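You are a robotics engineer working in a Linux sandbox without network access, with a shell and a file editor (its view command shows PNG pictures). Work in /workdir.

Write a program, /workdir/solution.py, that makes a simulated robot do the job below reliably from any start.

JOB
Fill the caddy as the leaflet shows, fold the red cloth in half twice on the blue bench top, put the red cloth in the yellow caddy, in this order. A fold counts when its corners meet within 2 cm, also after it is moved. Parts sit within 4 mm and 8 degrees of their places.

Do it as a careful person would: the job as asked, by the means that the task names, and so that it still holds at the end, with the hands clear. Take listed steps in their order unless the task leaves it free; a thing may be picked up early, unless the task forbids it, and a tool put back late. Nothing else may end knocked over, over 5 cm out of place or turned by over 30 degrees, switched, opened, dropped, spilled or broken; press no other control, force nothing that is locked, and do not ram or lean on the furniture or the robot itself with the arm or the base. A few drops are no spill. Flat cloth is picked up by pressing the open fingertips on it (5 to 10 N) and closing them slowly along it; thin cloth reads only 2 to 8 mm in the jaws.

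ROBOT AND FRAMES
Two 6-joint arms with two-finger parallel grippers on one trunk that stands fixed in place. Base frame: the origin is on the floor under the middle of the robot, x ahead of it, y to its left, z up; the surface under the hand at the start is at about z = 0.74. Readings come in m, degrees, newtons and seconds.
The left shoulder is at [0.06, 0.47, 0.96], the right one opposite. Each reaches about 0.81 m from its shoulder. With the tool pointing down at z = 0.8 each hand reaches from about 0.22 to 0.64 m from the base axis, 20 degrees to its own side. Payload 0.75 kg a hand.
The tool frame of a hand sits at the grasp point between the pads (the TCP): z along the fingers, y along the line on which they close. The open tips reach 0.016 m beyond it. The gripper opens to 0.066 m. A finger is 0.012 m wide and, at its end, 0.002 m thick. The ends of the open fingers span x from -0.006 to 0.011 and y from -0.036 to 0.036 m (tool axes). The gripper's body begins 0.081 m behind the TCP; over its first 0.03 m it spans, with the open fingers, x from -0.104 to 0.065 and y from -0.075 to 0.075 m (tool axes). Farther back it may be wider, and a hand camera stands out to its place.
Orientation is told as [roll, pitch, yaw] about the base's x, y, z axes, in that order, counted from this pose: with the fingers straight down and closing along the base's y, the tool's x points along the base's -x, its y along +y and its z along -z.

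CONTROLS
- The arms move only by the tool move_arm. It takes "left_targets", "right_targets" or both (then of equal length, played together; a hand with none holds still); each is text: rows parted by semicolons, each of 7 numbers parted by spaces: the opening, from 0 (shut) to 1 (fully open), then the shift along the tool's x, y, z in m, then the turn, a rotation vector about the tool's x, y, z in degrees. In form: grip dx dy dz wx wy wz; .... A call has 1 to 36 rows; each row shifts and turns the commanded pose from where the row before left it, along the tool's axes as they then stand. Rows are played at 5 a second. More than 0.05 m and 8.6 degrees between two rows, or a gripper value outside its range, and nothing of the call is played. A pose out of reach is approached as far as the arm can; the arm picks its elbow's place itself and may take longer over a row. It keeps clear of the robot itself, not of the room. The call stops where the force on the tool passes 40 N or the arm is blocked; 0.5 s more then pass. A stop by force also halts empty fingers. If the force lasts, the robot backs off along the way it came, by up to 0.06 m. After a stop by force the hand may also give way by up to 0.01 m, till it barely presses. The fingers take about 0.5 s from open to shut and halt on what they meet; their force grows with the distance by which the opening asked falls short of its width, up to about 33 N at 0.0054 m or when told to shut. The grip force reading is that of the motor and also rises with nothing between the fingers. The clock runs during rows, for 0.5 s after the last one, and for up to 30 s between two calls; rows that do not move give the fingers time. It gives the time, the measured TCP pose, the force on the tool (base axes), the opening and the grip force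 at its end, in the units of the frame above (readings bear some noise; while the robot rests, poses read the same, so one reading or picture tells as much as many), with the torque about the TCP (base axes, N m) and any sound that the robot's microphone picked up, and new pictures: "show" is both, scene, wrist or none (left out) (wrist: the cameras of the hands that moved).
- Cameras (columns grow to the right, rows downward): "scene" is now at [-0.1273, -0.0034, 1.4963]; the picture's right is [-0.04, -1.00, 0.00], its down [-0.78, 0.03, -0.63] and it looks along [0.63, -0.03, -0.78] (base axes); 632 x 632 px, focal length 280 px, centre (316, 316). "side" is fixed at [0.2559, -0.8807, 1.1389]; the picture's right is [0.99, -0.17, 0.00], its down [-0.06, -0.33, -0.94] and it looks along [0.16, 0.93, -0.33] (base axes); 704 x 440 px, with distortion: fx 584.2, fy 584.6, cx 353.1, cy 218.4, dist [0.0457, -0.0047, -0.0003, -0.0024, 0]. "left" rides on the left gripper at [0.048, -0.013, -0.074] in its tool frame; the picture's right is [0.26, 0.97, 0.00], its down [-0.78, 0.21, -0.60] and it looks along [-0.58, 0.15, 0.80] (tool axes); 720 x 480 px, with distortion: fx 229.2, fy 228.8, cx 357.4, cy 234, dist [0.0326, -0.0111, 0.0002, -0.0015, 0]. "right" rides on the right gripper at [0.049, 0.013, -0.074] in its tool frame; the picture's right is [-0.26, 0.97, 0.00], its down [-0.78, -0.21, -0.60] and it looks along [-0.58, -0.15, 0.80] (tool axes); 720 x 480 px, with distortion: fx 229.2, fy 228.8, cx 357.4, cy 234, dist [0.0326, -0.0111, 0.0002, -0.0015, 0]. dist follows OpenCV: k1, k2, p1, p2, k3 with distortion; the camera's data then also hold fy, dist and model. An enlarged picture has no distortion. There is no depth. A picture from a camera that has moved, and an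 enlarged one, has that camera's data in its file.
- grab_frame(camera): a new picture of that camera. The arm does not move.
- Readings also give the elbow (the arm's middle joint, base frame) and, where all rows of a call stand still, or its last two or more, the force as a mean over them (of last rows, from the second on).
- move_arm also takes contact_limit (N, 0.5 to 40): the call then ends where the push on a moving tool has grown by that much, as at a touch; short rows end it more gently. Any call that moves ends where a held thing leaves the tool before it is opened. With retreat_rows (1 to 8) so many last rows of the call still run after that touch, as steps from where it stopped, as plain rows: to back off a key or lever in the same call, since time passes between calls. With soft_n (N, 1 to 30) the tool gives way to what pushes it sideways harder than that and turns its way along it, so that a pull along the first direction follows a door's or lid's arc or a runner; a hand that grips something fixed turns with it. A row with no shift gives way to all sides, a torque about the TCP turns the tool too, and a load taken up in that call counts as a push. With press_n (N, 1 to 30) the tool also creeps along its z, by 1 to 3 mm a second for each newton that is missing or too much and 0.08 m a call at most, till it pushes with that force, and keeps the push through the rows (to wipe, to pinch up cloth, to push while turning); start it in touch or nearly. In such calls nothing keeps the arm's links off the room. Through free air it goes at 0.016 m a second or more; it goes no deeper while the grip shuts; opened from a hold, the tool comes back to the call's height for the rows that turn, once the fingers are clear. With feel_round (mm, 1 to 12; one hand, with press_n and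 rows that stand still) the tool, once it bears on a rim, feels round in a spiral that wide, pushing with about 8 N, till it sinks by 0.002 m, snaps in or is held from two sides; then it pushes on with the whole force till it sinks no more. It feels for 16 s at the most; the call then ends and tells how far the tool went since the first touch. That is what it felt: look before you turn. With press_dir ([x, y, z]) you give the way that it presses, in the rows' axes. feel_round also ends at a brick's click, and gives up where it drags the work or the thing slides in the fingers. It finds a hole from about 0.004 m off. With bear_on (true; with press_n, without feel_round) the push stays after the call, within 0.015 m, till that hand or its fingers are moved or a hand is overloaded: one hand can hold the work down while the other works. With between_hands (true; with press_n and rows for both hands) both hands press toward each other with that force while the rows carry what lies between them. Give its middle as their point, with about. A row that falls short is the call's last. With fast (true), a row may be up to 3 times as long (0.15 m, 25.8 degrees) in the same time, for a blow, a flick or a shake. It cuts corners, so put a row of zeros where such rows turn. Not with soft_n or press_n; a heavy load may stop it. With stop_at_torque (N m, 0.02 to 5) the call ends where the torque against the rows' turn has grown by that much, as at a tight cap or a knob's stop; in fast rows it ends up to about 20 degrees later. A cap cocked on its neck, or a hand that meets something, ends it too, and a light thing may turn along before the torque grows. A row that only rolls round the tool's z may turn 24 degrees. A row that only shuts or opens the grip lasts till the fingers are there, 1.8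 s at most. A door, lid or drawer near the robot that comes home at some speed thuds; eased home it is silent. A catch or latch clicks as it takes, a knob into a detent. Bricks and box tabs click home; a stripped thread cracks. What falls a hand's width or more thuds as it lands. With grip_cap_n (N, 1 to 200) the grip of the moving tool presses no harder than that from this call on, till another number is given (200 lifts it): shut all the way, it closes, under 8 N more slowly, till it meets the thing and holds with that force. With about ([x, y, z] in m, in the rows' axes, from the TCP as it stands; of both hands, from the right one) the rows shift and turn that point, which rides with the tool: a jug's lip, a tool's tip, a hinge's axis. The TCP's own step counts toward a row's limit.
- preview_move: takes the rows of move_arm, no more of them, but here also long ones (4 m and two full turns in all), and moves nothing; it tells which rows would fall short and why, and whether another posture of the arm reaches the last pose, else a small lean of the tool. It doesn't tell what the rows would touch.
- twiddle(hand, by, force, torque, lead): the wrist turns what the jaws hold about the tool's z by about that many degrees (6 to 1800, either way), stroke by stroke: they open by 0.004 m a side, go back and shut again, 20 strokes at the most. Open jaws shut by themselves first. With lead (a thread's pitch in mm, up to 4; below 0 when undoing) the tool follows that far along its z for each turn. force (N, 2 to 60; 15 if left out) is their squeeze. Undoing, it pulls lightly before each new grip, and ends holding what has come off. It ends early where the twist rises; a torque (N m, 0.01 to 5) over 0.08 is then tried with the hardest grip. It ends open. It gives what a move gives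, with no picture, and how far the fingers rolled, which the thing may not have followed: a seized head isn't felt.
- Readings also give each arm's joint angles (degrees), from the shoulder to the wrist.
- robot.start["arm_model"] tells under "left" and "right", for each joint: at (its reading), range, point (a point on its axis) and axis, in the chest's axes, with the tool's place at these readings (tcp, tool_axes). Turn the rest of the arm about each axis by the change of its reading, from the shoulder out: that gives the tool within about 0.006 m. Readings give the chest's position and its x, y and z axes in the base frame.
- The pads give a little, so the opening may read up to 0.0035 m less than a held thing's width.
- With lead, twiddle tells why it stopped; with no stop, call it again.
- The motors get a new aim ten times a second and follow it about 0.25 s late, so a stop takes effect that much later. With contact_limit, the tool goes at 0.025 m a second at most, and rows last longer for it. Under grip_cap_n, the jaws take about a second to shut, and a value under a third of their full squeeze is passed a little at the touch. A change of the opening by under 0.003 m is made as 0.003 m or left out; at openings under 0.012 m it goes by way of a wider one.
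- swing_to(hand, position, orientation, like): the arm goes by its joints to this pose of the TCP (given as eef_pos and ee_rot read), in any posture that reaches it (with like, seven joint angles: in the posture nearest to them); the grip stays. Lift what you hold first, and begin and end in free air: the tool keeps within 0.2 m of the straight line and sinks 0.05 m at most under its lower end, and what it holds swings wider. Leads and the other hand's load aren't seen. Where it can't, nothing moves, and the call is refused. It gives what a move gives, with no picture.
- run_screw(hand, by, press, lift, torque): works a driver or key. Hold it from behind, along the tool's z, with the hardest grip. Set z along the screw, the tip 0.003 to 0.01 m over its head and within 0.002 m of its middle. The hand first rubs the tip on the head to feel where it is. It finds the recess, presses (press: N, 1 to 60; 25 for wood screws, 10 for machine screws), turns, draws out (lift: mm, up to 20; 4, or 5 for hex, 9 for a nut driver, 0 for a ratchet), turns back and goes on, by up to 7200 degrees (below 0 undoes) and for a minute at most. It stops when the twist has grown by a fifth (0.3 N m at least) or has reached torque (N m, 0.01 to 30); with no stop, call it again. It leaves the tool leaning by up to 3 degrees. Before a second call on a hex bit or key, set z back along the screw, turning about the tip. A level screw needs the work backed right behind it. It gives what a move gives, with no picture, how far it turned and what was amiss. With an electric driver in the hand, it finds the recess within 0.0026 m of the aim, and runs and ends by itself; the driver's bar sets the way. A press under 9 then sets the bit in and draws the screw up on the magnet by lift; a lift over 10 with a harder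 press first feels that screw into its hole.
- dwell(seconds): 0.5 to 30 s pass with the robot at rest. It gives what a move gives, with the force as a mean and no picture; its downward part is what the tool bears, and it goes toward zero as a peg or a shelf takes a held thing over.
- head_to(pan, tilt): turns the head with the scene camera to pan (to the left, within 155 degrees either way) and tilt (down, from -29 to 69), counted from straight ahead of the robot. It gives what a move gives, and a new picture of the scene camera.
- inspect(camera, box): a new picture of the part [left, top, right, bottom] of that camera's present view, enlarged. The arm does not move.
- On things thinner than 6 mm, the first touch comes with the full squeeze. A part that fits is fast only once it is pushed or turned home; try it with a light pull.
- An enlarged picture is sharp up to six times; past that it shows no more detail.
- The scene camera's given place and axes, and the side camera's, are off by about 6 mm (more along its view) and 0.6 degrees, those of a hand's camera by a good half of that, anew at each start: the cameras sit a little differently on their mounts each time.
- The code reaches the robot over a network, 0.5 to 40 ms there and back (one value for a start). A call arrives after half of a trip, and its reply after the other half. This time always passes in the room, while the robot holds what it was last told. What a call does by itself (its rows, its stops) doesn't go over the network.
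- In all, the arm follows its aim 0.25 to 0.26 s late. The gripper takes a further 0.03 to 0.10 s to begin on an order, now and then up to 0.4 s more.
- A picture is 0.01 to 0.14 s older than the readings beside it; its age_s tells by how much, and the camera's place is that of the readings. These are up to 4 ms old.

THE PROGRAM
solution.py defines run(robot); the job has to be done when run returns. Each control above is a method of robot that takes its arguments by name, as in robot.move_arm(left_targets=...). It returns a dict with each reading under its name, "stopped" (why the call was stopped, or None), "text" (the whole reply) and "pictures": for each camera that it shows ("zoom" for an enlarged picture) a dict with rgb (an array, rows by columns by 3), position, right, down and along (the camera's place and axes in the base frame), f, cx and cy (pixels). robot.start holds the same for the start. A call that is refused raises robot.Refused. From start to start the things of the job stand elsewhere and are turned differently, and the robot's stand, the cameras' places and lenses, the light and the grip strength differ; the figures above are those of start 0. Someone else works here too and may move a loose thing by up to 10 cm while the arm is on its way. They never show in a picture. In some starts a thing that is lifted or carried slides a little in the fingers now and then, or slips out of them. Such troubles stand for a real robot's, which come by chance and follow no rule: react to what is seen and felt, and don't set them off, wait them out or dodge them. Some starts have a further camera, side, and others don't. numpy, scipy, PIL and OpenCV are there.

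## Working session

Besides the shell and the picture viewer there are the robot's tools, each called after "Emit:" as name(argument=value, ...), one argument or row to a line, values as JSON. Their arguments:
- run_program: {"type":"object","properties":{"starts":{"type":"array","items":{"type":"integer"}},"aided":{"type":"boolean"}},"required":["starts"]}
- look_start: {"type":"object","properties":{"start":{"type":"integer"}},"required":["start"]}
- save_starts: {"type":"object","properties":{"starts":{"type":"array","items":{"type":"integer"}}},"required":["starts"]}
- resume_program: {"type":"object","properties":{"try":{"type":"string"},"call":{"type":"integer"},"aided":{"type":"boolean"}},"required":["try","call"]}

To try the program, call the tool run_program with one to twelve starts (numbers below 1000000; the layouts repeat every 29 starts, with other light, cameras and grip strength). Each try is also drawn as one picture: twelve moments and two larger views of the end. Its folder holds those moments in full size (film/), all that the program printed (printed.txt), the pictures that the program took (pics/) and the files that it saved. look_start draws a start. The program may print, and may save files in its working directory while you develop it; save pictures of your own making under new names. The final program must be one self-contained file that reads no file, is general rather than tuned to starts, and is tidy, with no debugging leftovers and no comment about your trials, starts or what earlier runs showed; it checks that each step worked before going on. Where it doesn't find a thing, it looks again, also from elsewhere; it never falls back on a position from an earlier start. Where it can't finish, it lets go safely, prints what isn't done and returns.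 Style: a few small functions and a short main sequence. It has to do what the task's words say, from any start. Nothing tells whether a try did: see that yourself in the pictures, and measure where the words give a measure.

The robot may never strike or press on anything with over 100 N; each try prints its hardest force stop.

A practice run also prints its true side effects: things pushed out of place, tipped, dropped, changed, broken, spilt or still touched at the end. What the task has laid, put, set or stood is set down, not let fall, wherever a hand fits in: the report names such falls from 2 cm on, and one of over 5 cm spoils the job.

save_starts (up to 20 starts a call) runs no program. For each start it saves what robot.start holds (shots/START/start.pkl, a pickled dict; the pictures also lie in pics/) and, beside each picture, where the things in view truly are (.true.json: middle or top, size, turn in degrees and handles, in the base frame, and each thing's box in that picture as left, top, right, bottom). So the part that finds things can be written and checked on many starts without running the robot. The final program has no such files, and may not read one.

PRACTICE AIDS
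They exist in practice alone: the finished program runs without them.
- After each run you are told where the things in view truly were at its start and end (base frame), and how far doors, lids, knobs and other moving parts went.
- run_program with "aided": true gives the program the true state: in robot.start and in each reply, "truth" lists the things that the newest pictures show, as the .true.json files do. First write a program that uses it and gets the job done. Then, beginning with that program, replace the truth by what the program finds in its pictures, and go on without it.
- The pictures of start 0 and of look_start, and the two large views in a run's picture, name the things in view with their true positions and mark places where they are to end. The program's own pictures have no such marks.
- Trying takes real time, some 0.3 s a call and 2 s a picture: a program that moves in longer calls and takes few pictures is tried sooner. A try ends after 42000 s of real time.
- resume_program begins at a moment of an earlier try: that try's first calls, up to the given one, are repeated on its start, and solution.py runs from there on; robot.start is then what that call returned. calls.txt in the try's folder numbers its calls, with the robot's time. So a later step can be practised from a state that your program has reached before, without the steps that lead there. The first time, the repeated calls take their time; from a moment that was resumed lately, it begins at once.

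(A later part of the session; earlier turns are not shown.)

```bash
cd /workdir; python3 sm.py 103; for d in runs/103_start*; do echo "== $d"; grep -hE "^(skew|L down|F (edge|laid|fold2)) " $d/log.txt | sed 's/bend.*//' | cut -c1-150; done
```

```text
5 L5 %gr+ FILL@319 {358.1 stopped in row 5 (right hand): the} {360.6 stopped in row 4 (right hand): the} Q9/-27 {423.7 stopped in row 8 (right hand): the} Q7/-53 {487.8 stopped in row 2 (right hand): the} Q4/-87 Q4/-20 {589.0 stopped in row 8 (left hand): the } Q0/19 f1:11/10 d[2,2] f2:11 2h turn:11 hang:13 laid:13 in:10 bay:10 2h bay:13 The job is done.
8 L8 ~th1 ~ma1 FILL@348 Q-4/-24 Q-2/-20 {502.2 stopped in row 8 (right hand): the} Q-4/-5 Q-2/-51 {627.1 stopped in row 8 (right hand): the} Q-2/-50 {698.9 stopped in row 6 (right hand): the} Q7/-49 <left hand can't reach [0.53 0.   0.83]> <left hand can't reach [0.54 0.   0.83]> <left hand can't reach [ 0.54 -0.    0.83]> Stopped, because the step 'first fold' doesn't work
10 L10 ~th0 <thermometer is no longer there> <thermometer is no longer there> <thermometer is no longer there> <thermometer is no longer there> <thermometer is no longer there> <thermometer is no longer there> Stopped, because the thermometer isn't in its hole
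13 L13 ~th0 %th+ ~ma1 %ma- FILL@399 {437.5 stopped in row 8 (left hand): the } Q-1/-10 Q-5/-36 Q-4/-11 {605.9 stopped in row 6 (left hand): the } Q-1/-59 Q0/8 f1:9/5 d[-4,4] f2:10 2h turn:10 <cloth doesn't slide to the bench's edge> bay:18 hang:9 laid:11 in:14 bay:14 3h bay:16 The job is done.
19 L19 %bl+ %sp+ ~ma1 %ma- FILL@355 {379.9 stopped in row 8 (left hand): the } Q-7/7 f1:21/31 d[14,16] f2:38 3h turn:36 hang:35 laid:36 in:39 bay:39 4h bay:33 The job is done.
20 L20 %bl+ ~th1 ~ma1 FILL@347 {373.6 stopped in row 6 (right hand): the} Q-3/-2 f1:9/9 d[0,-1] f2:11 3h turn:9 hang:34 laid:34 in:21 bay:21 3h bay:27 Stopped, because not seen in the caddy: cloth
21 L21 FILL@290 Q6/2 f1:13/11 d[5,-1] f2:14 1h turn:13 hang:15 laid:15 in:16 bay:16 1h bay:15 The job is done.
22 L22 %bl+ ~th1 ~ma1 %ma+ FILL@354 Q-6/1 f1:10/8 d[-3,1] f2:9 3h turn:9 hang:11 laid:12 in:9 bay:9 3h bay:8 The job is done.
23 L23 %re+ ~th1 ~ma1 FILL@372 {395.4 stopped in row 5 (left hand): the } {397.6 stopped in row 4 (right hand): the} Q-7/-12 f1:9/8 d[3,1] f2:9 1h turn:9 hang:15 laid:15 in:12 bay:12 1h bay:12 The job is done.
24 L24 %re+ ~th1 ~ma1 FILL@351 Q-4/-6 f1:13/14 d[0,0] f2:14 3h turn:13 hang:14 laid:15 in:16 bay:16 3h bay:16 The job is done.
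26 L26 %bl+ %gr+ ~th0 %th+ ~ma1 %ma+ FILL@411 {447.7 stopped in row 7 (left hand): the } Q2/-10 f1:15/20 d[10,9] f2:28 1h turn:27 hang:25 laid:25 in:28 bay:28 1h bay:28 The job is done.
28 L28 %bl+ %re+ FILL@294 {317.4 stopped in row 6 (left hand): the } {319.4 stopped in row 3 (left hand): the } Q0/7 f1:7/4 d[-6,1] f2:10 3h turn:12 hang:13 laid:12 in:8 bay:8 4h bay:7 The job is done.
== runs/103_start10
== runs/103_start13
skew -10
skew -10
skew -9
skew -6
skew -9
skew 8
L down left [124, 30, -8] [127, 22, -7] right [126, -10, -10] [124, -13, -10] pairs 9 4 
F edge [[-10, 1, 1], [-6, -6, 2], [-6, -377, 1], [-9, -381, 1]] d [0, 376] S 382 0.0659
F edge [[-10, 1, -4], [-6, -6, 1], [-7, -379, 1], [-9, -382, 1]] d [0, 378] S 383 0.0659
F edge [[-10, -1, -13], [-6, -5, -2], [-7, -378, 1], [-9, -381, 1]] d [0, 377] S 380 0.0659
F laid [[-15, -375, 25], [-11, -374, 17], [-7, -379, 1], [-9, -382, 1]] d [-5, 6] S 26 0.0022
F fold2 [[-14, -379, 8], [-10, -375, 7], [-7, -379, 1], [-9, -382, 2]] d [-4, 4] S 10 0.0263
F edge [[6, -8, 8], [4, -12, 6], [-1, -9, 1], [1, -5, 2]] d [5, -3] S 10 0.0659
F edge [[5, -9, 7], [3, -13, 5], [-2, -13, -9], [1, -10, -9]] d [4, 1] S 18 0.0659
F edge [[5, -10, 6], [3, -13, 4], [-2, -14, -11], [1, -12, -11]] d [4, 2] S 19 0.0659
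F edge [[4, -9, 7], [3, -12, 4], [-2, -13, -10], [1, -10, -10]] d [4, 1] S 18 0.0659
F edge [[4, -9, 6], [3, -13, 4], [-3, -14, -11], [0, -12, -11]] d [5, 2] S 19 0.0659
F edge [[4, -10, 6], [3, -13, 4], [-2, -14, -11], [1, -12, -12]] d [4, 2] S 18 0.0659
F edge [[4, -10, 6], [4, -12, 4], [-2, -14, -11], [1, -11, -11]] d [4, 2] S 18 0.0659
F edge [[3, -10, 4], [3, -12, 2], [-3, -14, -12], [0, -12, -13]] d [4, 2] S 18 0.0659
== runs/103_start19
skew -10
L down left [122, 24, -10] [135, 9, -10] right [100, -10, -8] [122, -25, -8] pairs 21 27 
F edge [[-14, -2, 1], [0, -16, 1], [-32, -383, 1], [-5, -398, 1]] d [12, 382] S 397 0.0658
F edge [[-12, -5, -11], [2, -17, -1], [-28, -384, 1], [-3, -398, 1]] d [11, 380] S 393 0.0658
F laid [[-12, -389, 31], [1, -389, 13], [-35, -400, 1], [-8, -416, 1]] d [16, 19] S 41 0.0023
F fold2 [[-19, -391, 8], [0, -386, 3], [-37, -396, 1], [-10, -413, 1]] d [14, 16] S 38 0.0265
F edge [[19, -24, 7], [2, -31, 3], [35, -15, 1], [6, -3, 1]] d [-10, -19] S 36 0.0655
F edge [[18, -26, 8], [1, -32, 3], [35, -17, -6], [7, -5, -7]] d [-12, -18] S 38 0.0655
== runs/103_start20
skew -10
L down left [127, 29, -9] [128, 20, -7] right [129, -9, -11] [127, -17, -11] pairs 9 8 
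F edge [[-1, 0, 1], [0, -9, 2], [1, -381, 1], [-2, -389, 1]] d [0, 381] S 389 0.066
F edge [[1, -2, -8], [2, -8, 2], [3, -381, 1], [0, -389, 1]] d [0, 380] S 387 0.066
F edge [[-1, 0, -6], [1, -8, 2], [2, -381, 1], [-1, -389, 1]] d [0, 381] S 389 0.066
F edge [[1, -3, -11], [2, -8, -1], [2, -381, 1], [-1, -389, 1]] d [1, 380] S 386 0.066
F laid [[0, -386, 24], [0, -382, 17], [3, -381, 1], [0, -389, 1]] d [-1, 1] S 24 0.0024
F fold2 [[-1, -385, 9], [-1, -381, 5], [0, -378, 1], [-3, -387, 1]] d [0, -1] S 11 0.0262
F edge [[6, -6, 8], [8, -9, 6], [7, -11, 1], [10, -3, 1]] d [-2, 0] S 9 0.066
F edge [[6, -7, 2], [9, -9, 1], [8, -15, -11], [10, -7, -11]] d [-1, 3] S 15 0.066
== runs/103_start21
skew -2
L down left [123, 28, -7] [125, 15, -5] right [128, -9, -7] [126, -20, -7] pairs 13 11 
F edge [[-6, 0, 1], [-5, -13, 3], [-3, -380, 1], [-5, -391, 1]] d [-1, 379] S 391 0.0659
F edge [[-7, -1, -10], [-5, -11, 2], [-4, -380, 1], [-5, -391, 1]] d [-1, 380] S 390 0.0659
F edge [[-7, -2, -11], [-6, -11, 1], [-4, -381, 1], [-6, -391, 1]] d [-2, 379] S 389 0.0659
F edge [[-7, -2, -12], [-5, -11, 1], [-4, -381, 1], [-5, -391, 1]] d [-2, 380] S 389 0.0659
F edge [[-8, -4, -14], [-5, -11, -1], [-4, -381, 1], [-6, -392, 1]] d [-2, 379] S 388 0.0659
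F laid [[-3, -388, 24], [-4, -383, 14], [-4, -381, 1], [-7, -392, 1]] d [2, 1] S 24 0.0026
F fold2 [[-1, -391, 8], [-1, -383, 4], [-5, -380, 1], [-7, -391, 2]] d [5, -1] S 14 0.0266
F edge [[-3, -4, 8], [-2, -12, 4], [-1, -15, 1], [2, -4, 2]] d [-3, 2] S 13 0.0659
F edge [[-3, -9, 2], [-2, -16, 1], [0, -22, -9], [2, -12, -11]] d [-3, 5] S 17 0.0659
== runs/103_start22
skew 0
L down left [127, 25, -8] [131, 15, -7] right [131, -12, -7] [128, -21, -6] pairs 11 10 
F edge [[-5, -3, 1], [-2, -13, 2], [1, -384, 1], [-2, -392, 1]] d [-3, 380] S 389 0.0658
F edge [[-4, -5, -11], [-1, -11, 1], [1, -384, 1], [-2, -393, 1]] d [-2, 381] S 388 0.0658
F edge [[-5, -8, -15], [-1, -13, -3], [0, -385, 1], [-3, -394, 1]] d [-2, 379] S 386 0.0658
F laid [[-3, -386, 26], [-1, -384, 18], [0, -384, 1], [-2, -393, 1]] d [-1, 3] S 26 0.0023
F fold2 [[-7, -388, 6], [-4, -384, 5], [-2, -383, 1], [-4, -392, 1]] d [-3, 1] S 9 0.0263
F edge [[7, -10, 6], [7, -14, 4], [5, -14, 1], [6, -5, 1]] d [2, -2] S 9 0.0658
F edge [[8, -11, 5], [8, -16, 3], [5, -19, -8], [7, -11, -9]] d [2, 1] S 16 0.0658
== runs/103_start23
skew -8
L down left [132, 25, -7] [133, 16, -6] right [133, -9, -12] [137, -16, -11] pairs 9 8 
F edge [[0, -6, 1], [2, -15, 2], [-1, -389, 1], [3, -396, 2]] d [0, 382] S 390 0.0656
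F edge [[-2, -14, -16], [0, -18, -5], [-3, -391, 1], [1, -397, 2]] d [0, 378] S 384 0.0656
F laid [[1, -390, 26], [0, -387, 19], [-3, -389, 1], [1, -395, 2]] d [1, 4] S 25 0.0026
F fold2 [[3, -392, 7], [1, -389, 5], [-3, -389, 1], [1, -395, 3]] d [3, 1] S 9 0.0269
F edge [[8, -10, 7], [13, -11, 5], [15, -13, 1], [11, -6, 3]] d [-2, -1] S 9 0.066
F edge [[9, -10, 4], [14, -13, 2], [15, -16, -9], [11, -10, -9]] d [-1, 1] S 15 0.066
== runs/103_start24
skew -5
L down left [130, 26, -9] [133, 13, -7] right [134, -12, -9] [129, -25, -7] pairs 13 14 
F edge [[-2, -3, 1], [1, -16, 3], [1, -384, 1], [-5, -397, 3]] d [1, 381] S 394 0.0658
F edge [[0, -5, -9], [3, -15, 2], [2, -385, 1], [-3, -397, 3]] d [2, 381] S 392 0.0658
F edge [[-1, -4, -7], [2, -15, 2], [2, -385, 1], [-4, -397, 3]] d [1, 382] S 393 0.0658
F edge [[-1, -4, -7], [2, -15, 2], [2, -384, 1], [-3, -396, 3]] d [1, 381] S 392 0.0658
F edge [[0, -7, -13], [2, -16, -1], [2, -385, 1], [-3, -397, 3]] d [2, 380] S 390 0.0658
F laid [[-3, -387, 24], [-1, -385, 12], [3, -384, 1], [-3, -396, 3]] d [-2, 4] S 24 0.0023
F fold2 [[-2, -394, 5], [2, -387, 5], [3, -384, 1], [-2, -397, 2]] d [0, 0] S 14 0.0265
F edge [[5, -13, 6], [3, -20, 5], [0, -23, 1], [5, -11, 2]] d [1, 0] S 13 0.0658
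F edge [[5, -19, 5], [5, -26, 3], [2, -30, -6], [6, -20, -9]] d [1, 3] S 16 0.0658
== runs/103_start26
skew -9
skew -10
L down left [125, 23, -7] [129, 8, -5] right [107, -18, -10] [87, -22, -9] pairs 16 20 
F edge [[-8, -1, 1], [-3, -14, 3], [-6, -383, 1], [-25, -388, 2]] d [10, 378] S 388 0.0658
F edge [[-7, -3, -9], [-2, -15, 3], [-5, -383, 1], [-24, -388, 2]] d [10, 377] S 386 0.0658
F edge [[-7, -3, -8], [-2, -15, 2], [-5, -383, 1], [-25, -388, 2]] d [11, 376] S 385 0.0658
F edge [[-7, -4, -9], [-2, -15, 2], [-5, -383, 1], [-24, -388, 2]] d [10, 376] S 384 0.0658
F edge [[-7, -4, -11], [-2, -15, 2], [-5, -383, 1], [-24, -388, 2]] d [11, 376] S 385 0.0658
F laid [[-6, -374, 28], [-1, -372, 11], [-4, -383, 1], [-22, -389, 2]] d [10, 13] S 34 0.0025
F fold2 [[-7, -381, 11], [-2, -372, 3], [-5, -383, 1], [-24, -389, 3]] d [10, 9] S 28 0.0269
F edge [[7, -12, 8], [0, -21, 3], [2, -10, 1], [21, -4, 3]] d [-8, -10] S 27 0.0655
F edge [[7, -16, 8], [1, -24, 3], [4, -16, -8], [22, -10, -7]] d [-9, -7] S 27 0.0655
== runs/103_start28
skew -9
L down left [129, 31, -7] [128, 26, -5] right [123, -9, -12] [123, -12, -10] pairs 5 4 
F edge [[-13, 3, 1], [-9, -3, 2], [-5, -380, 1], [-4, -383, 3]] d [-6, 381] S 386 0.0656
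F edge [[-12, 1, -9], [-8, -2, 0], [-5, -379, 1], [-5, -382, 3]] d [-5, 380] S 384 0.0656
F laid [[-12, -374, 30], [-8, -375, 22], [-4, -378, 1], [-4, -381, 3]] d [-6, 5] S 30 0.0026
F fold2 [[-14, -379, 7], [-11, -378, 5], [-6, -377, 1], [-6, -381, 3]] d [-6, 1] S 10 0.0265
F edge [[6, -4, 7], [2, -4, 5], [-4, -5, 1], [-5, -1, 3]] d [8, -1] S 12 0.0658
F edge [[-2, -6, -1], [1, -5, -3], [-5, -10, -13], [-6, -6, -12]] d [5, 2] S 13 0.0658
== runs/103_start5
skew -10
skew -7
skew -14
skew -3
skew -6
skew 3
L down left [122, 23, -8] [128, 14, -7] right [126, -13, -12] [120, -18, -6] pairs 11 10 
F edge [[-12, -1, 1], [-6, -10, 2], [-4, -382, 1], [-10, -388, 7]] d [-2, 380] S 387 0.0659
F edge [[-13, -7, -14], [-7, -12, -3], [-6, -383, 1], [-12, -388, 7]] d [-1, 376] S 382 0.0659
F laid [[-9, -380, 27], [-3, -379, 18], [-5, -381, 1], [-11, -387, 7]] d [2, 5] S 26 0.0024
F fold2 [[-10, -382, 10], [-4, -379, 5], [-7, -379, 1], [-12, -385, 1]] d [2, 2] S 11 0.026
F edge [[-1, -17, 8], [-6, -20, 5], [-4, -19, 1], [1, -13, 1]] d [-2, -3] S 11 0.0659
F edge [[-4, -21, 6], [-9, -24, 3], [-6, -26, -9], [-1, -19, -7]] d [-3, 0] S 16 0.0659
== runs/103_start8
skew -9
skew -10
skew -12
skew -11
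skew -13
skew -14
skew -15
skew 4
skew 5
skew 4
```

```bash
cd /workdir && for s in 5 8 13 19 26; do echo "== $s"; sed -n '/^SAVE fill/,/^SAVE fold1/p' runs/103_start$s/log.txt | grep -E "^(Q|L hang|drawn|STOP|slid|felt|TEXT|C see|FIRM)" | grep -v "^felt \[.*\] \[-\?[0-2], " | cut -c1-135 | head -64; done
```

```text
== 5
C see 320.4 [265, 480, 1] rel [[-25, -382, 1], [272, -411, 0], [297, -30, 0]] S 493 pairs 299 299 0.743 1.0 
C see 321.5 [265, 480, 1] rel [[-25, -382, 1], [272, -411, 0], [297, -30, 0]] S 493 pairs 299 299 0.743 1.0 
slid l t 332.9 [0.396 0.034 0.757] [ 1.1  1.1  0.2  0.3 -0.1  0.3] F [-9.3, 14.4, 9.8] gap 0.0659 0.1
C see 338.7 [246, 394, 1] rel [[1, -381, 1], [296, -385, 0], [297, -8, 0]] S 485 pairs 297 295 0.743 1.0 
STOP 358.1 stopped in row 5 (right hand): the held thing left the tool; the commanded pose is now the measured one
STOP 360.6 stopped in row 4 (right hand): the held thing left the tool; the commanded pose is now the measured one
FIRM [(0.0029, 4.6)]
Q | t6 8 [20, 20] =9 g25 | t10 -15 [39, 27] =-27 g27
drawn [21, 32]
C see 387.2 [244, 392, 1] rel [[2, -379, 1], [271, -391, 0], [292, -18, 0]] S 476 pairs 293 269 0.752 0.98 
slid l t 397.2 [0.503 0.137 0.757] [-0.8 -0.7 -0.6 -0.2  0.3  0.1] F [-15.0, 8.8, 8.3] gap 0.0657 0.0
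C see 402.7 [275, 386, 1] rel [[4, -376, 1], [244, -382, 1], [298, -15, 0]] S 466 pairs 298 240 0.759 0.98 
STOP 423.7 stopped in row 8 (right hand): the held thing left the tool; the commanded pose is now the measured one
FIRM [(0.0029, 4.4)]
Q | t6 13 [23, 17] =7 g25 | t10 -35 [13, -4] =-53 g25
drawn [23, 47]
C see 447.4 [276, 388, 1] rel [[-18, -377, 1], [244, -382, 0], [287, -21, 0]] S 469 pairs 288 262 0.759 1.0 
felt [-0. -1.] [-3, 1, -1] [-4.2, 3.0, 10.5]
slid l t 455.7 [0.516 0.13  0.757] [ 0.4  0.2 -0.8  0.2  0.2 -0.2] F [-16.3, 10.5, 9.1] gap 0.0659 0.0
C see 461.2 [301, 383, 1] rel [[-5, -379, 1], [226, -373, 3], [295, -18, 0]] S 470 pairs 296 231 0.762 0.97 
STOP 487.8 stopped in row 2 (right hand): the held thing left the tool; the commanded pose is now the measured one
FIRM [(0.0029, 5.3), (0.0029, 6.8)]
Q | t6 5 [20, 18] =4 g24 | t10 -31 [40, -16] =-87 g25
drawn [21, 77]
C see 508.4 [295, 373, 1] rel [[2, -374, 1], [248, -369, 29], [291, -11, 0]] S 464 pairs 291 248 0.77 0.94 
slid l t 517.1 [0.549 0.128 0.757] [-5.6 -0.7 -0.9  0.4  0.6 -0.6] F [-17.6, 9.7, 12.2] gap 0.0657 0.1
C see 522.5 [310, 370, 1] rel [[5, -373, 1], [274, -379, 6], [295, -3, 0]] S 470 pairs 295 269 0.759 1.0 
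felt [-0. -1.] [3, 1, 1] [9.4, 12.6, 18.8]
FIRM [(0.0029, 5.5), (0.0034, 4.2)]
Q | t6 5 [21, 20] =4 g24 | t16 -19 [19, 18] =-20 g25
drawn [21, 38]
C see 566.7 [315, 372, 1] rel [[-15, -378, 1], [261, -379, 24], [287, -17, 0]] S 471 pairs 288 277 0.767 1.0 
C see 567.8 [315, 372, 1] rel [[-15, -378, 1], [261, -379, 24], [287, -17, 0]] S 471 pairs 288 277 0.767 1.0 
STOP 589.0 stopped in row 8 (left hand): the held thing left the tool; the commanded pose is now the measured one
Q | t6 -10 [13, 22] =0 g24 | t14 12 [16, 23] =19 g22
drawn [20, 11]
L hang left [11, 27, -128] [15, 17, -123] right [7, -14, -133] [19, -19, -124] pairs 12 16 bend [0.56, 0.6]
C see 611.2 [484, 390, 1] rel [[5, -381, 0], [-1, -387, 6], [6, -9, 1]] S 387 pairs 11 10 0.759 0.53 
== 8
C see 349.2 [286, 488, 1] rel [[28, -382, 1], [326, -369, 0], [298, 12, 0]] S 492 pairs 298 298 0.743 1.0 
C see 350.4 [286, 488, 1] rel [[28, -382, 1], [326, -369, 0], [298, 12, 0]] S 492 pairs 298 298 0.743 1.0 
slid l t 361.2 [0.413 0.042 0.757] [ 3.   3.3 -0.3  0.5 -0.2 -0.1] F [-8.4, 13.3, 11.2] gap 0.0656 0.1
C see 367.0 [274, 414, 1] rel [[-11, -380, 1], [283, -400, 0], [298, -18, 0]] S 490 pairs 298 295 0.743 1.0 
FIRM [(0.0027, 8.7), (0.0031, 5.6)]
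Q | t6 -3 [21, 19] =-4 g24 | t14 -23 [39, 38] =-24 g24
drawn [21, 34]
C see 408.0 [275, 411, 1] rel [[-19, -382, 1], [266, -409, 0], [289, -28, 0]] S 488 pairs 290 286 0.751 1.0 
slid l t 416.5 [0.5   0.137 0.757] [-4.5 -0.3 -0.8  0.2  0.5 -0.6] F [-12.6, 9.1, 10.0] gap 0.0659 0.2
C see 421.9 [282, 404, 1] rel [[-10, -376, 1], [280, -396, 0], [295, -20, 0]] S 485 pairs 296 291 0.748 1.0 
FIRM [(0.0029, 5.9), (0.003, 5.1)]
Q | t6 4 [22, 16] =-2 g24 | t14 -27 [32, 39] =-20 g24
drawn [22, 33]
C see 462.2 [286, 403, 1] rel [[-21, -382, 1], [255, -414, 0], [292, -34, 0]] S 486 pairs 294 278 0.753 1.0 
slid l t 471.4 [0.52  0.124 0.757] [-1.9 -2.3 -0.6  0.   0.3 -0.1] F [-17.5, 10.7, 10.0] gap 0.066 0.1
C see 477.0 [309, 395, 1] rel [[-22, -376, 1], [266, -404, 0], [294, -29, 0]] S 483 pairs 295 289 0.748 1.0 
STOP 502.2 stopped in row 8 (right hand): the held thing left the tool; the commanded pose is now the measured one
FIRM [(0.0029, 4.1), (0.003, 3.9)]
Q | t6 -1 [19, 17] =-4 g25 | t12 -27 [27, 48] =-5 g24
drawn [20, 28]
C see 528.9 [307, 392, 1] rel [[-23, -380, 1], [231, -412, 0], [288, -35, 0]] S 472 pairs 290 256 0.76 0.96 
slid l t 538.3 [0.55  0.114 0.759] [-4.9 -1.4  1.  -0.1  0.6  0.3] F [-16.6, 10.1, 9.9] gap 0.0655 0.0
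C see 544.0 [330, 377, 1] rel [[-11, -374, 1], [273, -398, 0], [293, -18, 0]] S 482 pairs 293 285 0.75 1.0 
felt [-0. -1.] [-3, 0, 0] [8.5, -3.7, 19.9]
felt [-0. -1.] [4, 1, 1] [11.7, 12.3, 14.4]
FIRM [(0.0029, 5.5), (0.0029, 3.9)]
Q | t6 -6 [18, 22] =-2 g24 | t16 -22 [34, 5] =-51 g23
drawn [22, 41]
C see 589.7 [328, 376, 1] rel [[-15, -381, 1], [262, -407, 0], [291, -27, 0]] S 484 pairs 292 278 0.754 1.0 
slid l t 599.2 [0.557 0.105 0.76 ] [-5.1 -1.6  1.6 -0.   0.9 -0.1] F [-17.2, 10.7, 10.7] gap 0.0658 0.1
C see 604.9 [341, 371, 1] rel [[-9, -379, 1], [274, -396, 0], [292, -27, 0]] S 481 pairs 293 283 0.754 0.99 
STOP 627.1 stopped in row 8 (right hand): the held thing left the tool; the commanded pose is now the measured one
FIRM [(0.0027, 6.3)]
Q | t6 -1 [19, 18] =-2 g22 | t16 -25 [31, 7] =-50 g23
drawn [23, 39]
C see 648.9 [346, 372, 1] rel [[-10, -382, 1], [252, -408, 0], [287, -33, 0]] S 479 pairs 289 263 0.757 0.97 
felt [-0. -1.] [5, -3, 6] [-5.9, 3.5, 13.0]
slid l t 669.3 [0.586 0.101 0.759] [-6.  -1.8  1.  -0.2  1.  -0.1] F [-16.4, 9.1, 10.0] gap 0.0658 0.0
C see 674.8 [368, 366, 1] rel [[-8, -381, 1], [261, -393, 0], [294, -33, 0]] S 471 pairs 296 269 0.759 0.95 
STOP 698.9 stopped in row 6 (right hand): the held thing left the tool; the commanded pose is now the measured one
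FIRM [(0.0025, 5.1), (0.003, 8.8)]
Q | t6 9 [17, 15] =7 g18 | t20 -46 [22, 19] =-49 g23
drawn [22, 40]
C see 721.1 [376, 360, 1] rel [[-9, -382, 1], [249, -392, 0], [275, -25, 0]] S 464 pairs 276 258 0.762 0.91 
felt [-0. -1.] [3, -5, 8] [-0.7, -0.1, 13.4]
felt [-0. -1.] [3, -3, 3] [-2.9, 2.5, 12.1]
felt [-0. -1.] [3, -1, 2] [0.8, -0.8, 10.3]
slid l t 740.5 [0.616 0.098 0.758] [-6.9 -0.9  0.5  0.2  1.1 -0.4] F [-16.2, 10.2, 10.0] gap 0.0656 0.1
C see 746.0 [388, 357, 1] rel [[2, -377, 1], [282, -351, 2], [285, -15, 0]] S 460 pairs 285 281 0.759 0.91 
C see 756.4 [388, 357, 1] rel [[2, -377, 1], [282, -351, 2], [285, -15, 0]] S 460 pairs 285 281 0.759 0.91 
C see 757.5 [388, 357, 1] rel [[2, -377, 1], [282, -351, 2], [285, -15, 0]] S 460 pairs 285 281 0.759 0.91 
C see 767.8 [388, 357, 1] rel [[2, -377, 1], [282, -351, 2], [285, -15, 0]] S 460 pairs 285 281 0.759 0.91 
C see 769.0 [388, 357, 1] rel [[2, -377, 1], [282, -351, 2], [285, -15, 0]] S 460 pairs 285 281 0.759 0.91 
C see 779.3 [388, 357, 1] rel [[2, -377, 1], [282, -351, 2], [285, -15, 0]] S 460 pairs 285 281 0.759 0.91 
== 13
C see 400.4 [280, 478, 1] rel [[21, -382, 1], [319, -375, 0], [298, 6, 0]] S 492 pairs 298 298 0.743 1.0 
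C see 401.4 [280, 478, 1] rel [[21, -382, 1], [319, -375, 0], [298, 6, 0]] S 492 pairs 298 298 0.743 1.0 
slid l t 410.8 [0.413 0.061 0.757] [ 3.2  7.9 -0.   0.9  0.   0.5] F [-9.4, 13.9, 11.2] gap 0.0655 0.1
C see 416.5 [269, 433, 1] rel [[-12, -380, 1], [281, -400, 0], [298, -19, 0]] S 489 pairs 299 294 0.743 1.0 
STOP 437.5 stopped in row 8 (left hand): the held thing left the tool; the commanded pose is now the measured one
FIRM [(0.0022, 13.6), (0.0026, 6.4)]
Q | t6 8 [25, 17] =-1 g19 | t20 -17 [32, 39] =-10 g22
drawn [26, 29]
C see 458.5 [288, 430, 1] rel [[-32, -380, 1], [249, -413, 0], [286, -36, 0]] S 483 pairs 289 283 0.748 1.0 
slid l t 467.1 [0.512 0.156 0.758] [-2.   0.6 -0.   0.2  0.5 -0.3] F [-15.8, 10.2, 7.7] gap 0.0659 0.0
C see 472.3 [289, 414, 1] rel [[-9, -380, 1], [281, -394, 0], [289, -17, 0]] S 484 pairs 290 290 0.746 1.0 
felt [-0. -1.] [3, 0, 0] [3.9, -2.0, 10.7]
FIRM [(0.003, 5.8)]
Q | t6 13 [34, 17] =-5 g19 | t20 -13 [34, 11] =-36 g22
drawn [42, 33]
C see 517.9 [319, 411, 1] rel [[-48, -375, 1], [240, -411, 0], [255, -30, 0]] S 477 pairs 257 291 0.758 0.97 
felt [-0. -1.] [3, -1, -1] [-1.1, 0.8, 8.8]
slid l t 526.0 [0.562 0.25  0.758] [-5.1 -0.1 -0.5  0.4  0.9 -0.4] F [-16.2, 6.8, 9.5] gap 0.0655 0.1
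C see 531.2 [348, 413, 1] rel [[-50, -371, 1], [236, -418, 0], [274, -41, 0]] S 480 pairs 278 290 0.753 1.0 
FIRM [(0.0033, 6.0), (0.0026, 7.5)]
Q | t6 -2 [17, 15] =-4 g22 | t20 -12 [31, 32] =-11 g22
drawn [35, 32]
C see 571.0 [347, 402, 1] rel [[-50, -373, 1], [226, -417, 0], [280, -49, 0]] S 474 pairs 284 280 0.749 1.0 
slid l t 579.8 [0.556 0.121 0.759] [-4.4  0.8  0.8  0.   1.   0.3] F [-18.6, 12.7, 11.4] gap 0.0659 0.1
C see 585.2 [366, 394, 1] rel [[-46, -369, 1], [207, -408, 0], [283, -46, 0]] S 461 pairs 287 256 0.766 0.99 
STOP 605.9 stopped in row 6 (left hand): the held thing left the tool; the commanded pose is now the measured one
FIRM [(0.0026, 9.4)]
Q | t6 6 [19, 12] =-1 g22 | t16 -39 [17, -3] =-59 g22
drawn [29, 54]
C see 627.6 [377, 396, 1] rel [[-68, -371, 1], [206, -410, 0], [277, -53, 0]] S 469 pairs 282 277 0.76 1.0 
slid l t 636.2 [0.6   0.23  0.757] [-3.2  0.9 -0.7  0.   0.8  0.2] F [-21.5, 9.0, 9.2] gap 0.0659 0.0
C see 641.6 [404, 401, 1] rel [[-86, -363, 1], [179, -415, 0], [277, -68, 0]] S 468 pairs 285 271 0.764 0.99 
FIRM [(0.003, 8.0), (0.003, 7.0)]
Q | t6 -10 [13, 23] =0 g22 | t18 22 [18, 5] =8 g22
drawn [26, 21]
L hang left [5, 28, -129] [18, 19, -122] right [12, -11, -132] [18, -18, -116] pairs 17 18 bend [0.54, 0.6]
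C see 685.5 [486, 410, 1] rel [[1, -378, 0], [-2, -382, 0], [4, -8, 1]] S 382 pairs 9 5 0.759 0.52 
== 19
C see 356.3 [260, 270, 1] rel [[16, -382, 1], [315, -380, 0], [299, 3, 0]] S 493 pairs 299 299 0.743 1.0 
C see 357.4 [260, 270, 1] rel [[16, -382, 1], [315, -380, 0], [299, 3, 0]] S 493 pairs 299 299 0.743 1.0 
STOP 379.9 stopped in row 8 (left hand): the held thing left the tool; the commanded pose is now the measured one
FIRM [(0.0031, 4.2), (0.0031, 3.9)]
Q | t6 4 [26, 15] =-7 g23 | t6 -18 [17, 43] =7 g21
drawn [26, 12]
L hang left [8, 25, -129] [33, 11, -125] right [-27, -7, -110] [8, -26, -120] pairs 29 41 bend [0.53, 0.68]
C see 407.5 [469, 380, 1] rel [[-30, -381, 0], [-4, -397, 0], [14, -15, 0]] S 397 pairs 21 31 0.762 0.54 
== 26
C see 412.5 [260, 463, 1] rel [[5, -382, 1], [305, -387, 0], [299, -5, 0]] S 493 pairs 299 299 0.743 1.0 
C see 413.5 [260, 463, 1] rel [[5, -382, 1], [305, -387, 0], [299, -5, 0]] S 493 pairs 299 299 0.743 1.0 
slid l t 422.8 [0.397 0.052 0.757] [1.8 2.8 0.1 0.3 0.2 0.3] F [-7.7, 13.3, 9.6] gap 0.0658 0.5
C see 428.5 [250, 415, 1] rel [[-7, -381, 1], [287, -397, 0], [298, -14, 0]] S 490 pairs 298 294 0.743 1.0 
STOP 447.7 stopped in row 7 (left hand): the held thing left the tool; the commanded pose is now the measured one
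FIRM [(0.0025, 5.9), (0.0036, 3.2)]
Q | t6 10 [24, 16] =2 g22 | t12 -18 [31, 39] =-10 g25
drawn [24, 26]
L hang left [20, 18, -128] [21, -6, -126] right [13, -20, -110] [21, -25, -80] pairs 24 31 bend [0.52, 0.67]
C see 475.3 [469, 403, 1] rel [[-15, -382, 0], [-34, -386, 1], [4, -14, 2]] S 388 pairs 15 20 0.773 0.49 
```

```bash
cd /workdir && for r in 088 089 090 091 092 093 094 095 096 097 098 099 100 103; do for d in runs/${r}_start*; do grep -hE "^Q " $d/log.txt 2>/dev/null | head -1 | sed "s|^|${d#runs/} |"; done; done | awk '{print}' | cut -c1-100; diff src/f_fold.py src_old/ctx11/f_fold.py | head -60
```

```text
088_start67 Q | t6 -4 [22, 22] =-5 g24 | t6 -13 [13, 32] =6 g22
094_start58 Q | t6 -5 [20, 26] =1 g21 | t10 -8 [21, 23] =-5 g24
094_start60 Q | t6 -8 [20, 28] =1 g25 | t22 -7 [18, 22] =-3 g25
094_start64 Q | t6 11 [22, 19] =9 g25 | t6 -11 [17, 21] =-6 g25
094_start65 Q | t6 -4 [22, 25] =-1 g23 | t6 -8 [16, 25] =1 g23
097_start116 Q | t6 -11 [18, 22] =-7 g24 | t8 -20 [12, 26] =-5 g22
097_start118 Q | t6 -2 [19, 23] =2 g24 | t22 -6 [15, 24] =3 g20
097_start121 Q | t6 -1 [19, 26] =6 g24 | t10 -10 [15, 21] =-5 g24
097_start122 Q | t6 3 [19, 24] =8 g24 | t6 -6 [15, 23] =2 g24
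097_start123 Q | t6 -8 [21, 21] =-8 g26 | t6 -19 [12, 40] =10 g0
097_start125 Q | t6 -4 [19, 22] =0 g26 | t6 0 [22, 21] =0 g26
097_start127 Q | t6 3 [20, 24] =6 g25 | t6 -3 [17, 22] =1 g25
097_start128 Q | t6 -2 [18, 23] =4 g24 | t6 -12 [19, 23] =-8 g24
097_start130 Q | t6 -8 [20, 24] =-4 g26 | t6 -12 [19, 24] =-7 g26
097_start131 Q | t6 -17 [21, 26] =-13 g26 | t6 -19 [15, 23] =-11 g22
097_start141 Q | t6 -11 [20, 26] =-6 g24 | t20 -12 [16, 23] =-5 g22
098_start14 Q | t6 4 [22, 22] =4 g26 | t6 2 [18, 21] =4 g23
098_start15 Q | t6 -13 [20, 25] =-7 g26 | t6 -13 [17, 25] =-4 g21
098_start16 Q | t6 5 [19, 25] =11 g24 | t6 7 [22, 20] =5 g24
098_start19 Q | t6 -1 [22, 22] =-1 g26 | t6 -6 [15, 25] =3 g23
098_start22 Q | t6 -4 [24, 23] =-5 g24 | t6 -13 [14, 29] =2 g20
098_start23 Q | t6 -14 [19, 23] =-10 g26 | t6 -22 [15, 23] =-14 g24
099_start14 Q | t6 9 [36, 15] =-13 g20 | t6 -7 [16, 28] =4 g20
099_start21 Q | t6 -1 [20, 26] =6 g26 | t6 0 [20, 21] =1 g26
099_start28 Q | t6 5 [23, 19] =1 g26 | t6 -5 [14, 23] =5 g24
099_start44 Q | t6 -5 [21, 23] =-3 g24 | t6 -6 [16, 24] =2 g24
100_start14 Q | t6 12 [43, 9] =-21 g20 | t6 -6 [16, 32] =10 g23
100_start21 Q | t6 1 [22, 25] =5 g26 | t6 -3 [18, 22] =0 g26
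100_start28 Q | t6 6 [23, 22] =5 g26 | t6 -3 [18, 23] =2 g26
100_start44 Q | t6 -6 [21, 26] =0 g24 | t6 -7 [19, 23] =-3 g24
103_start13 Q | t6 8 [25, 17] =-1 g19 | t20 -17 [32, 39] =-10 g22
103_start19 Q | t6 4 [26, 15] =-7 g23 | t6 -18 [17, 43] =7 g21
103_start20 Q | t6 -1 [22, 21] =-3 g24 | t6 -19 [17, 34] =-2 g20
103_start21 Q | t6 1 [21, 25] =6 g26 | t6 -1 [20, 23] =2 g26
103_start22 Q | t6 -2 [25, 21] =-6 g24 | t6 -14 [15, 30] =1 g21
103_start23 Q | t6 -10 [19, 23] =-7 g26 | t6 -27 [12, 26] =-12 g24
103_start24 Q | t6 -4 [21, 21] =-4 g23 | t20 -7 [19, 20] =-6 g23
103_start26 Q | t6 10 [24, 16] =2 g22 | t12 -18 [31, 39] =-10 g25
103_start28 Q | t6 9 [24, 16] =0 g26 | t6 -3 [16, 26] =7 g24
103_start5 Q | t6 8 [20, 20] =9 g25 | t10 -15 [39, 27] =-27 g27
103_start8 Q | t6 -3 [21, 19] =-4 g24 | t14 -23 [39, 38] =-24 g24
24,30c24,26
<     view = arm.look()
<     eye, information, met = cloth.fit(view)
<     print('sight',arm.side,met.sum(),len(met),(gap(arm.eye(),eye)*U).round(1),cloth.shows(view)) #DEV
<     if met.sum() >= 25 and norm(gap(view.pose, eye)[:3]) < 0.025:
<         arm.doubt[[12, 13], [12, 13]] += 0.003 ** 2
<         arm.learn_eye(eye, information)
<     elif not cloth.shows(view):
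---
>     eye, information, met = cloth.fit(arm.look())
>     print('sight',arm.side,met.sum(),len(met),(gap(arm.eye(),eye)*U).round(1)) #DEV
>     if met.sum() < 25 or norm(gap(arm.eye(), eye)[:3]) > 0.025:
31a28,29
>     arm.doubt[[12, 13], [12, 13]] += 0.003 ** 2
>     arm.learn_eye(eye, information)
112,118c110,114
<     """For each hand, its pose for a pinch at its end of the cloth's middle line; None if out of reach.
<     On a skew cloth the line is turned a little, which brings the corners closer together."""
<     poses, skew = {}, np.clip((cloth.corners[[3, 2]] - cloth.corners[[0, 1]]).mean(0) @ cloth.leftward, -0.015, 0.015)
<     print('skew',mm(skew)) #DEV
<     for arm, near, far, side, more in ((cell.left, 0, 3, 1, -0.0005), (cell.right, 1, 2, -1, 0.004)):
<         outward, nearward = cloth.leftward * side, unit(cloth.corners[near] - cloth.corners[far])
<         point = cloth.corners[far] + nearward * (cloth.depth / 2 + more + side * skew / 4)
---
>     """For each hand, its pose for a pinch at its end of the cloth's middle line; None if out of reach."""
>     poses = {}
>     for arm, near, far, side, more in ((cell.left, 0, 3, 1, 0.001), (cell.right, 1, 2, -1, 0.003)):
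>         outward = cloth.leftward * side
>         point = cloth.corners[far] + unit(cloth.corners[near] - cloth.corners[far]) * (cloth.depth / 2 + more)
143c139
<     return max(drawn) < 0.028 and min(arm.reading("finger_gap") for arm in cell.arms) >= 0.0017
---
>     return max(drawn) < 0.032 and min(arm.reading("finger_gap") for arm in cell.arms) >= 0.0017
162c158
<     """Lift the cloth by its middle line, so that it hangs in two halves, and draw it over the bench toward the robot."""
---
>     """Lift the cloth by its middle line, so that it hangs in two halves, and lay it down toward the robot."""
167c163
<     top, rolls = shifted(goal, EX * 0.2), {cell.left: rad(30), cell.right: rad(45)}
---
>     drag = hang + 0.03
170c166
<         cell.move({arm: [arm.eased(line @ nudge([x, 0, z, 0, -rolls[arm] * roll, 0]) @ inv(start) @ poses[arm])
---
>         cell.move({arm: [arm.eased(line @ nudge([-x, 0, z, 0, -rad(roll), 0]) @ inv(start) @ poses[arm])
173,179c169,173
<     go((start, 0, 0.02, 0), (start, 0, half / 2, 0), (blend(start, top, 0.1), 0, half, 0.1),
<        *((blend(start, top, share), 0, half + 0.02, share) for share in (0.25, 0.5, 0.75, 1)))
<     lnote(cell,'hang') #DEV
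<     go(*((goal, x, hang * height, roll) for x, height, roll in
<          ((0.2, 1.08, 1), (0.165, 0.94, 1), (0.125, 0.82, 0.8), (0.088, 0.63, 0.65), (0.054, 0.41, 0.5),
<           (0.024, 0.2, 0.4), (0, 0.063, 0.33))))
<     lnote(cell,'down') #DEV
---
>     top = shifted(goal, EX * drag)
>     go((start, 0, 0.02, 0), (start, 0, half / 2, 0), (blend(start, top, 0.1), 0, half, 0),
>        *((blend(start, top, share), 0, half + 0.02, 0) for share in (0.25, 0.5, 0.75, 1)))
>     go(*((goal, -drag * (1 - share), height, 15 * share) for share, height in
>          ((0, hang + 0.005), (0.25, hang - 0.02), (0.45, hang * 0.68), (0.65, hang * 0.44), (0.85, hang * 0.2), (1, 0.008))))
181c175
```

```bash
cd /workdir && cat rq.py; ls runs/103_start8; grep -n "SAVE" runs/103_start8/log.txt; ls -t runs | head -3; for f in src/h2.py src/h3.py src/e19.py src/e20.py; do echo "--- $f"; head -3 $f | cut -c1-160; done
```

```text
# rq.py 'do' run:save[:V] ... : write the queue and tell the calls to resume from
import sys,os,glob
jobs=[]
for spec in sys.argv[2:]:
    name,save,*v=spec.split(':',2)
    t=[float(l.split()[2]) for l in open(f'runs/{name}/log.txt') if l.startswith(f'SAVE {save} ')][0]
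    c=[l.split()[0] for l in open(f'runs/{name}/calls.txt') if l[0].isdigit() and 'swing_to' in l and abs(float(l.split()[1])-t)<.11]
    print(name,'call',c[-1]); jobs.append((name,dict(file=save,do=sys.argv[1],V=eval('dict(%s)'%''.join(v)))))
open('queue.txt','w').write(repr(jobs))
for f in glob.glob('q/*'): os.remove(f)
calls.txt
d.pkl
fill.pkl
film
film.png
log.txt
pics
pinch.pkl
printed.txt
solution.py
265:SAVE fill 348.0
103_start13
103_start5
103_start20
--- src/h2.py
OVERHANG=.045
V.update(gx=.045,tab=.03,r0=35,r1=15,h1=.014,extra=.008,ex=0,x0=.31,top=.92)
def edge_pose(strip,back,height,opening):
--- src/h3.py
def pairs(cell,tag):
    cell.call('grab_frame',camera='scene'); c=own(cell); 
    a=heading(c[0]-c[1])-np.pi/2; R=turn(UP*-a)
--- src/e19.py
def trial(arm,pair,kind,o,op=.6,roll=3,n=8,more=0,d=.025,clear=.007,over=0):
    cell=arm.cell; c=own(cell); X=np.array([1.,0,0]); Y=unit(c[0]+c[3]-c[1]-c[2]); Y[2]=0; X=np.cross(Y,UP)
    out=Y if 0 in pair else -Y; p=c[list(pair)]; C=X*(p@X).max()+out*(p@out).max()+UP*BENCH
--- src/e20.py
@guarded
def run(robot):
    cell,k=begin(robot); L,R=cell.arms
```

```bash
cd /workdir && for r in $(seq -w 040 093); do n=$(cat runs/${r}_*/log.txt 2>/dev/null | grep -c "^Q "); if [ "$n" -gt 0 ]; then f=$(ls -d runs/${r}_* | head -1); echo "$r n=$n $(grep -hoE 'cell.left, 0, 3, 1, [^)]*\), \(cell.right, 1, 2, -1, [^)]*|arm.jaws\([^,]*, grip_cap_n=200\)|arm.press\(pose, [^)]*\)|linspace\(0.635[^)]*\)' $f/solution.py | tr '\n' ';')"; fi; done; ls runs | sed 's/_.*//' | uniq -c | awk '{printf "%s:%s ",$2,$1}'
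```

```text
076 n=24 arm.press(pose, newtons);arm.press(pose, 4);
083 n=26 arm.press(pose, 8);linspace(0.635, 0.18, 8);
084 n=8 arm.press(pose, 8);linspace(0.635, 0.18, 8);
085 n=9 arm.jaws(0.7, grip_cap_n=200);arm.press(pose, 8);linspace(0.635, 0.18, 8);
086 n=8 cell.left, 0, 3, 1, 0.001), (cell.right, 1, 2, -1, 0.003;arm.jaws(0.7, grip_cap_n=200);arm.press(pose, 8);linspace(0.635, 0.18, 8);
088 n=1 cell.left, 0, 3, 1, 0.001), (cell.right, 1, 2, -1, 0.003;arm.jaws(0.7, grip_cap_n=200);arm.press(pose, 8);linspace(0.635, 0.18, 8);
003:1 004:12 005:1 006:1 007:3 008:1 009:7 010:4 011:4 012:4 013:2 014:2 015:3 016:4 017:10 018:6 019:6 020:6 021:4 022:4 023:4 024:6 025:6 026:8 027:6 028:10 029:6 030:1 031:2 032:6 033:1 034:6 035:1 036:6 037:6 038:6 039:8 040:6 041:1 042:1 043:1 044:1 045:1 046:1 047:1 048:1 049:1 050:1 051:1 052:1 053:1 054:1 055:1 056:1 057:1 058:1 059:1 060:1 061:1 062:1 063:1 064:1 065:1 066:1 067:1 068:1 069:12 070:1 071:1 072:1 073:1 074:1 075:8 076:4 077:1 078:1 079:1 080:1 081:1 082:1 083:10 084:8 085:8 086:8 087:1 088:3 089:1 090:1 091:1 092:1 093:1 094:12 095:4 096:12 097:12 098:6 099:4 100:4 101:12 102:8 103:12 
```

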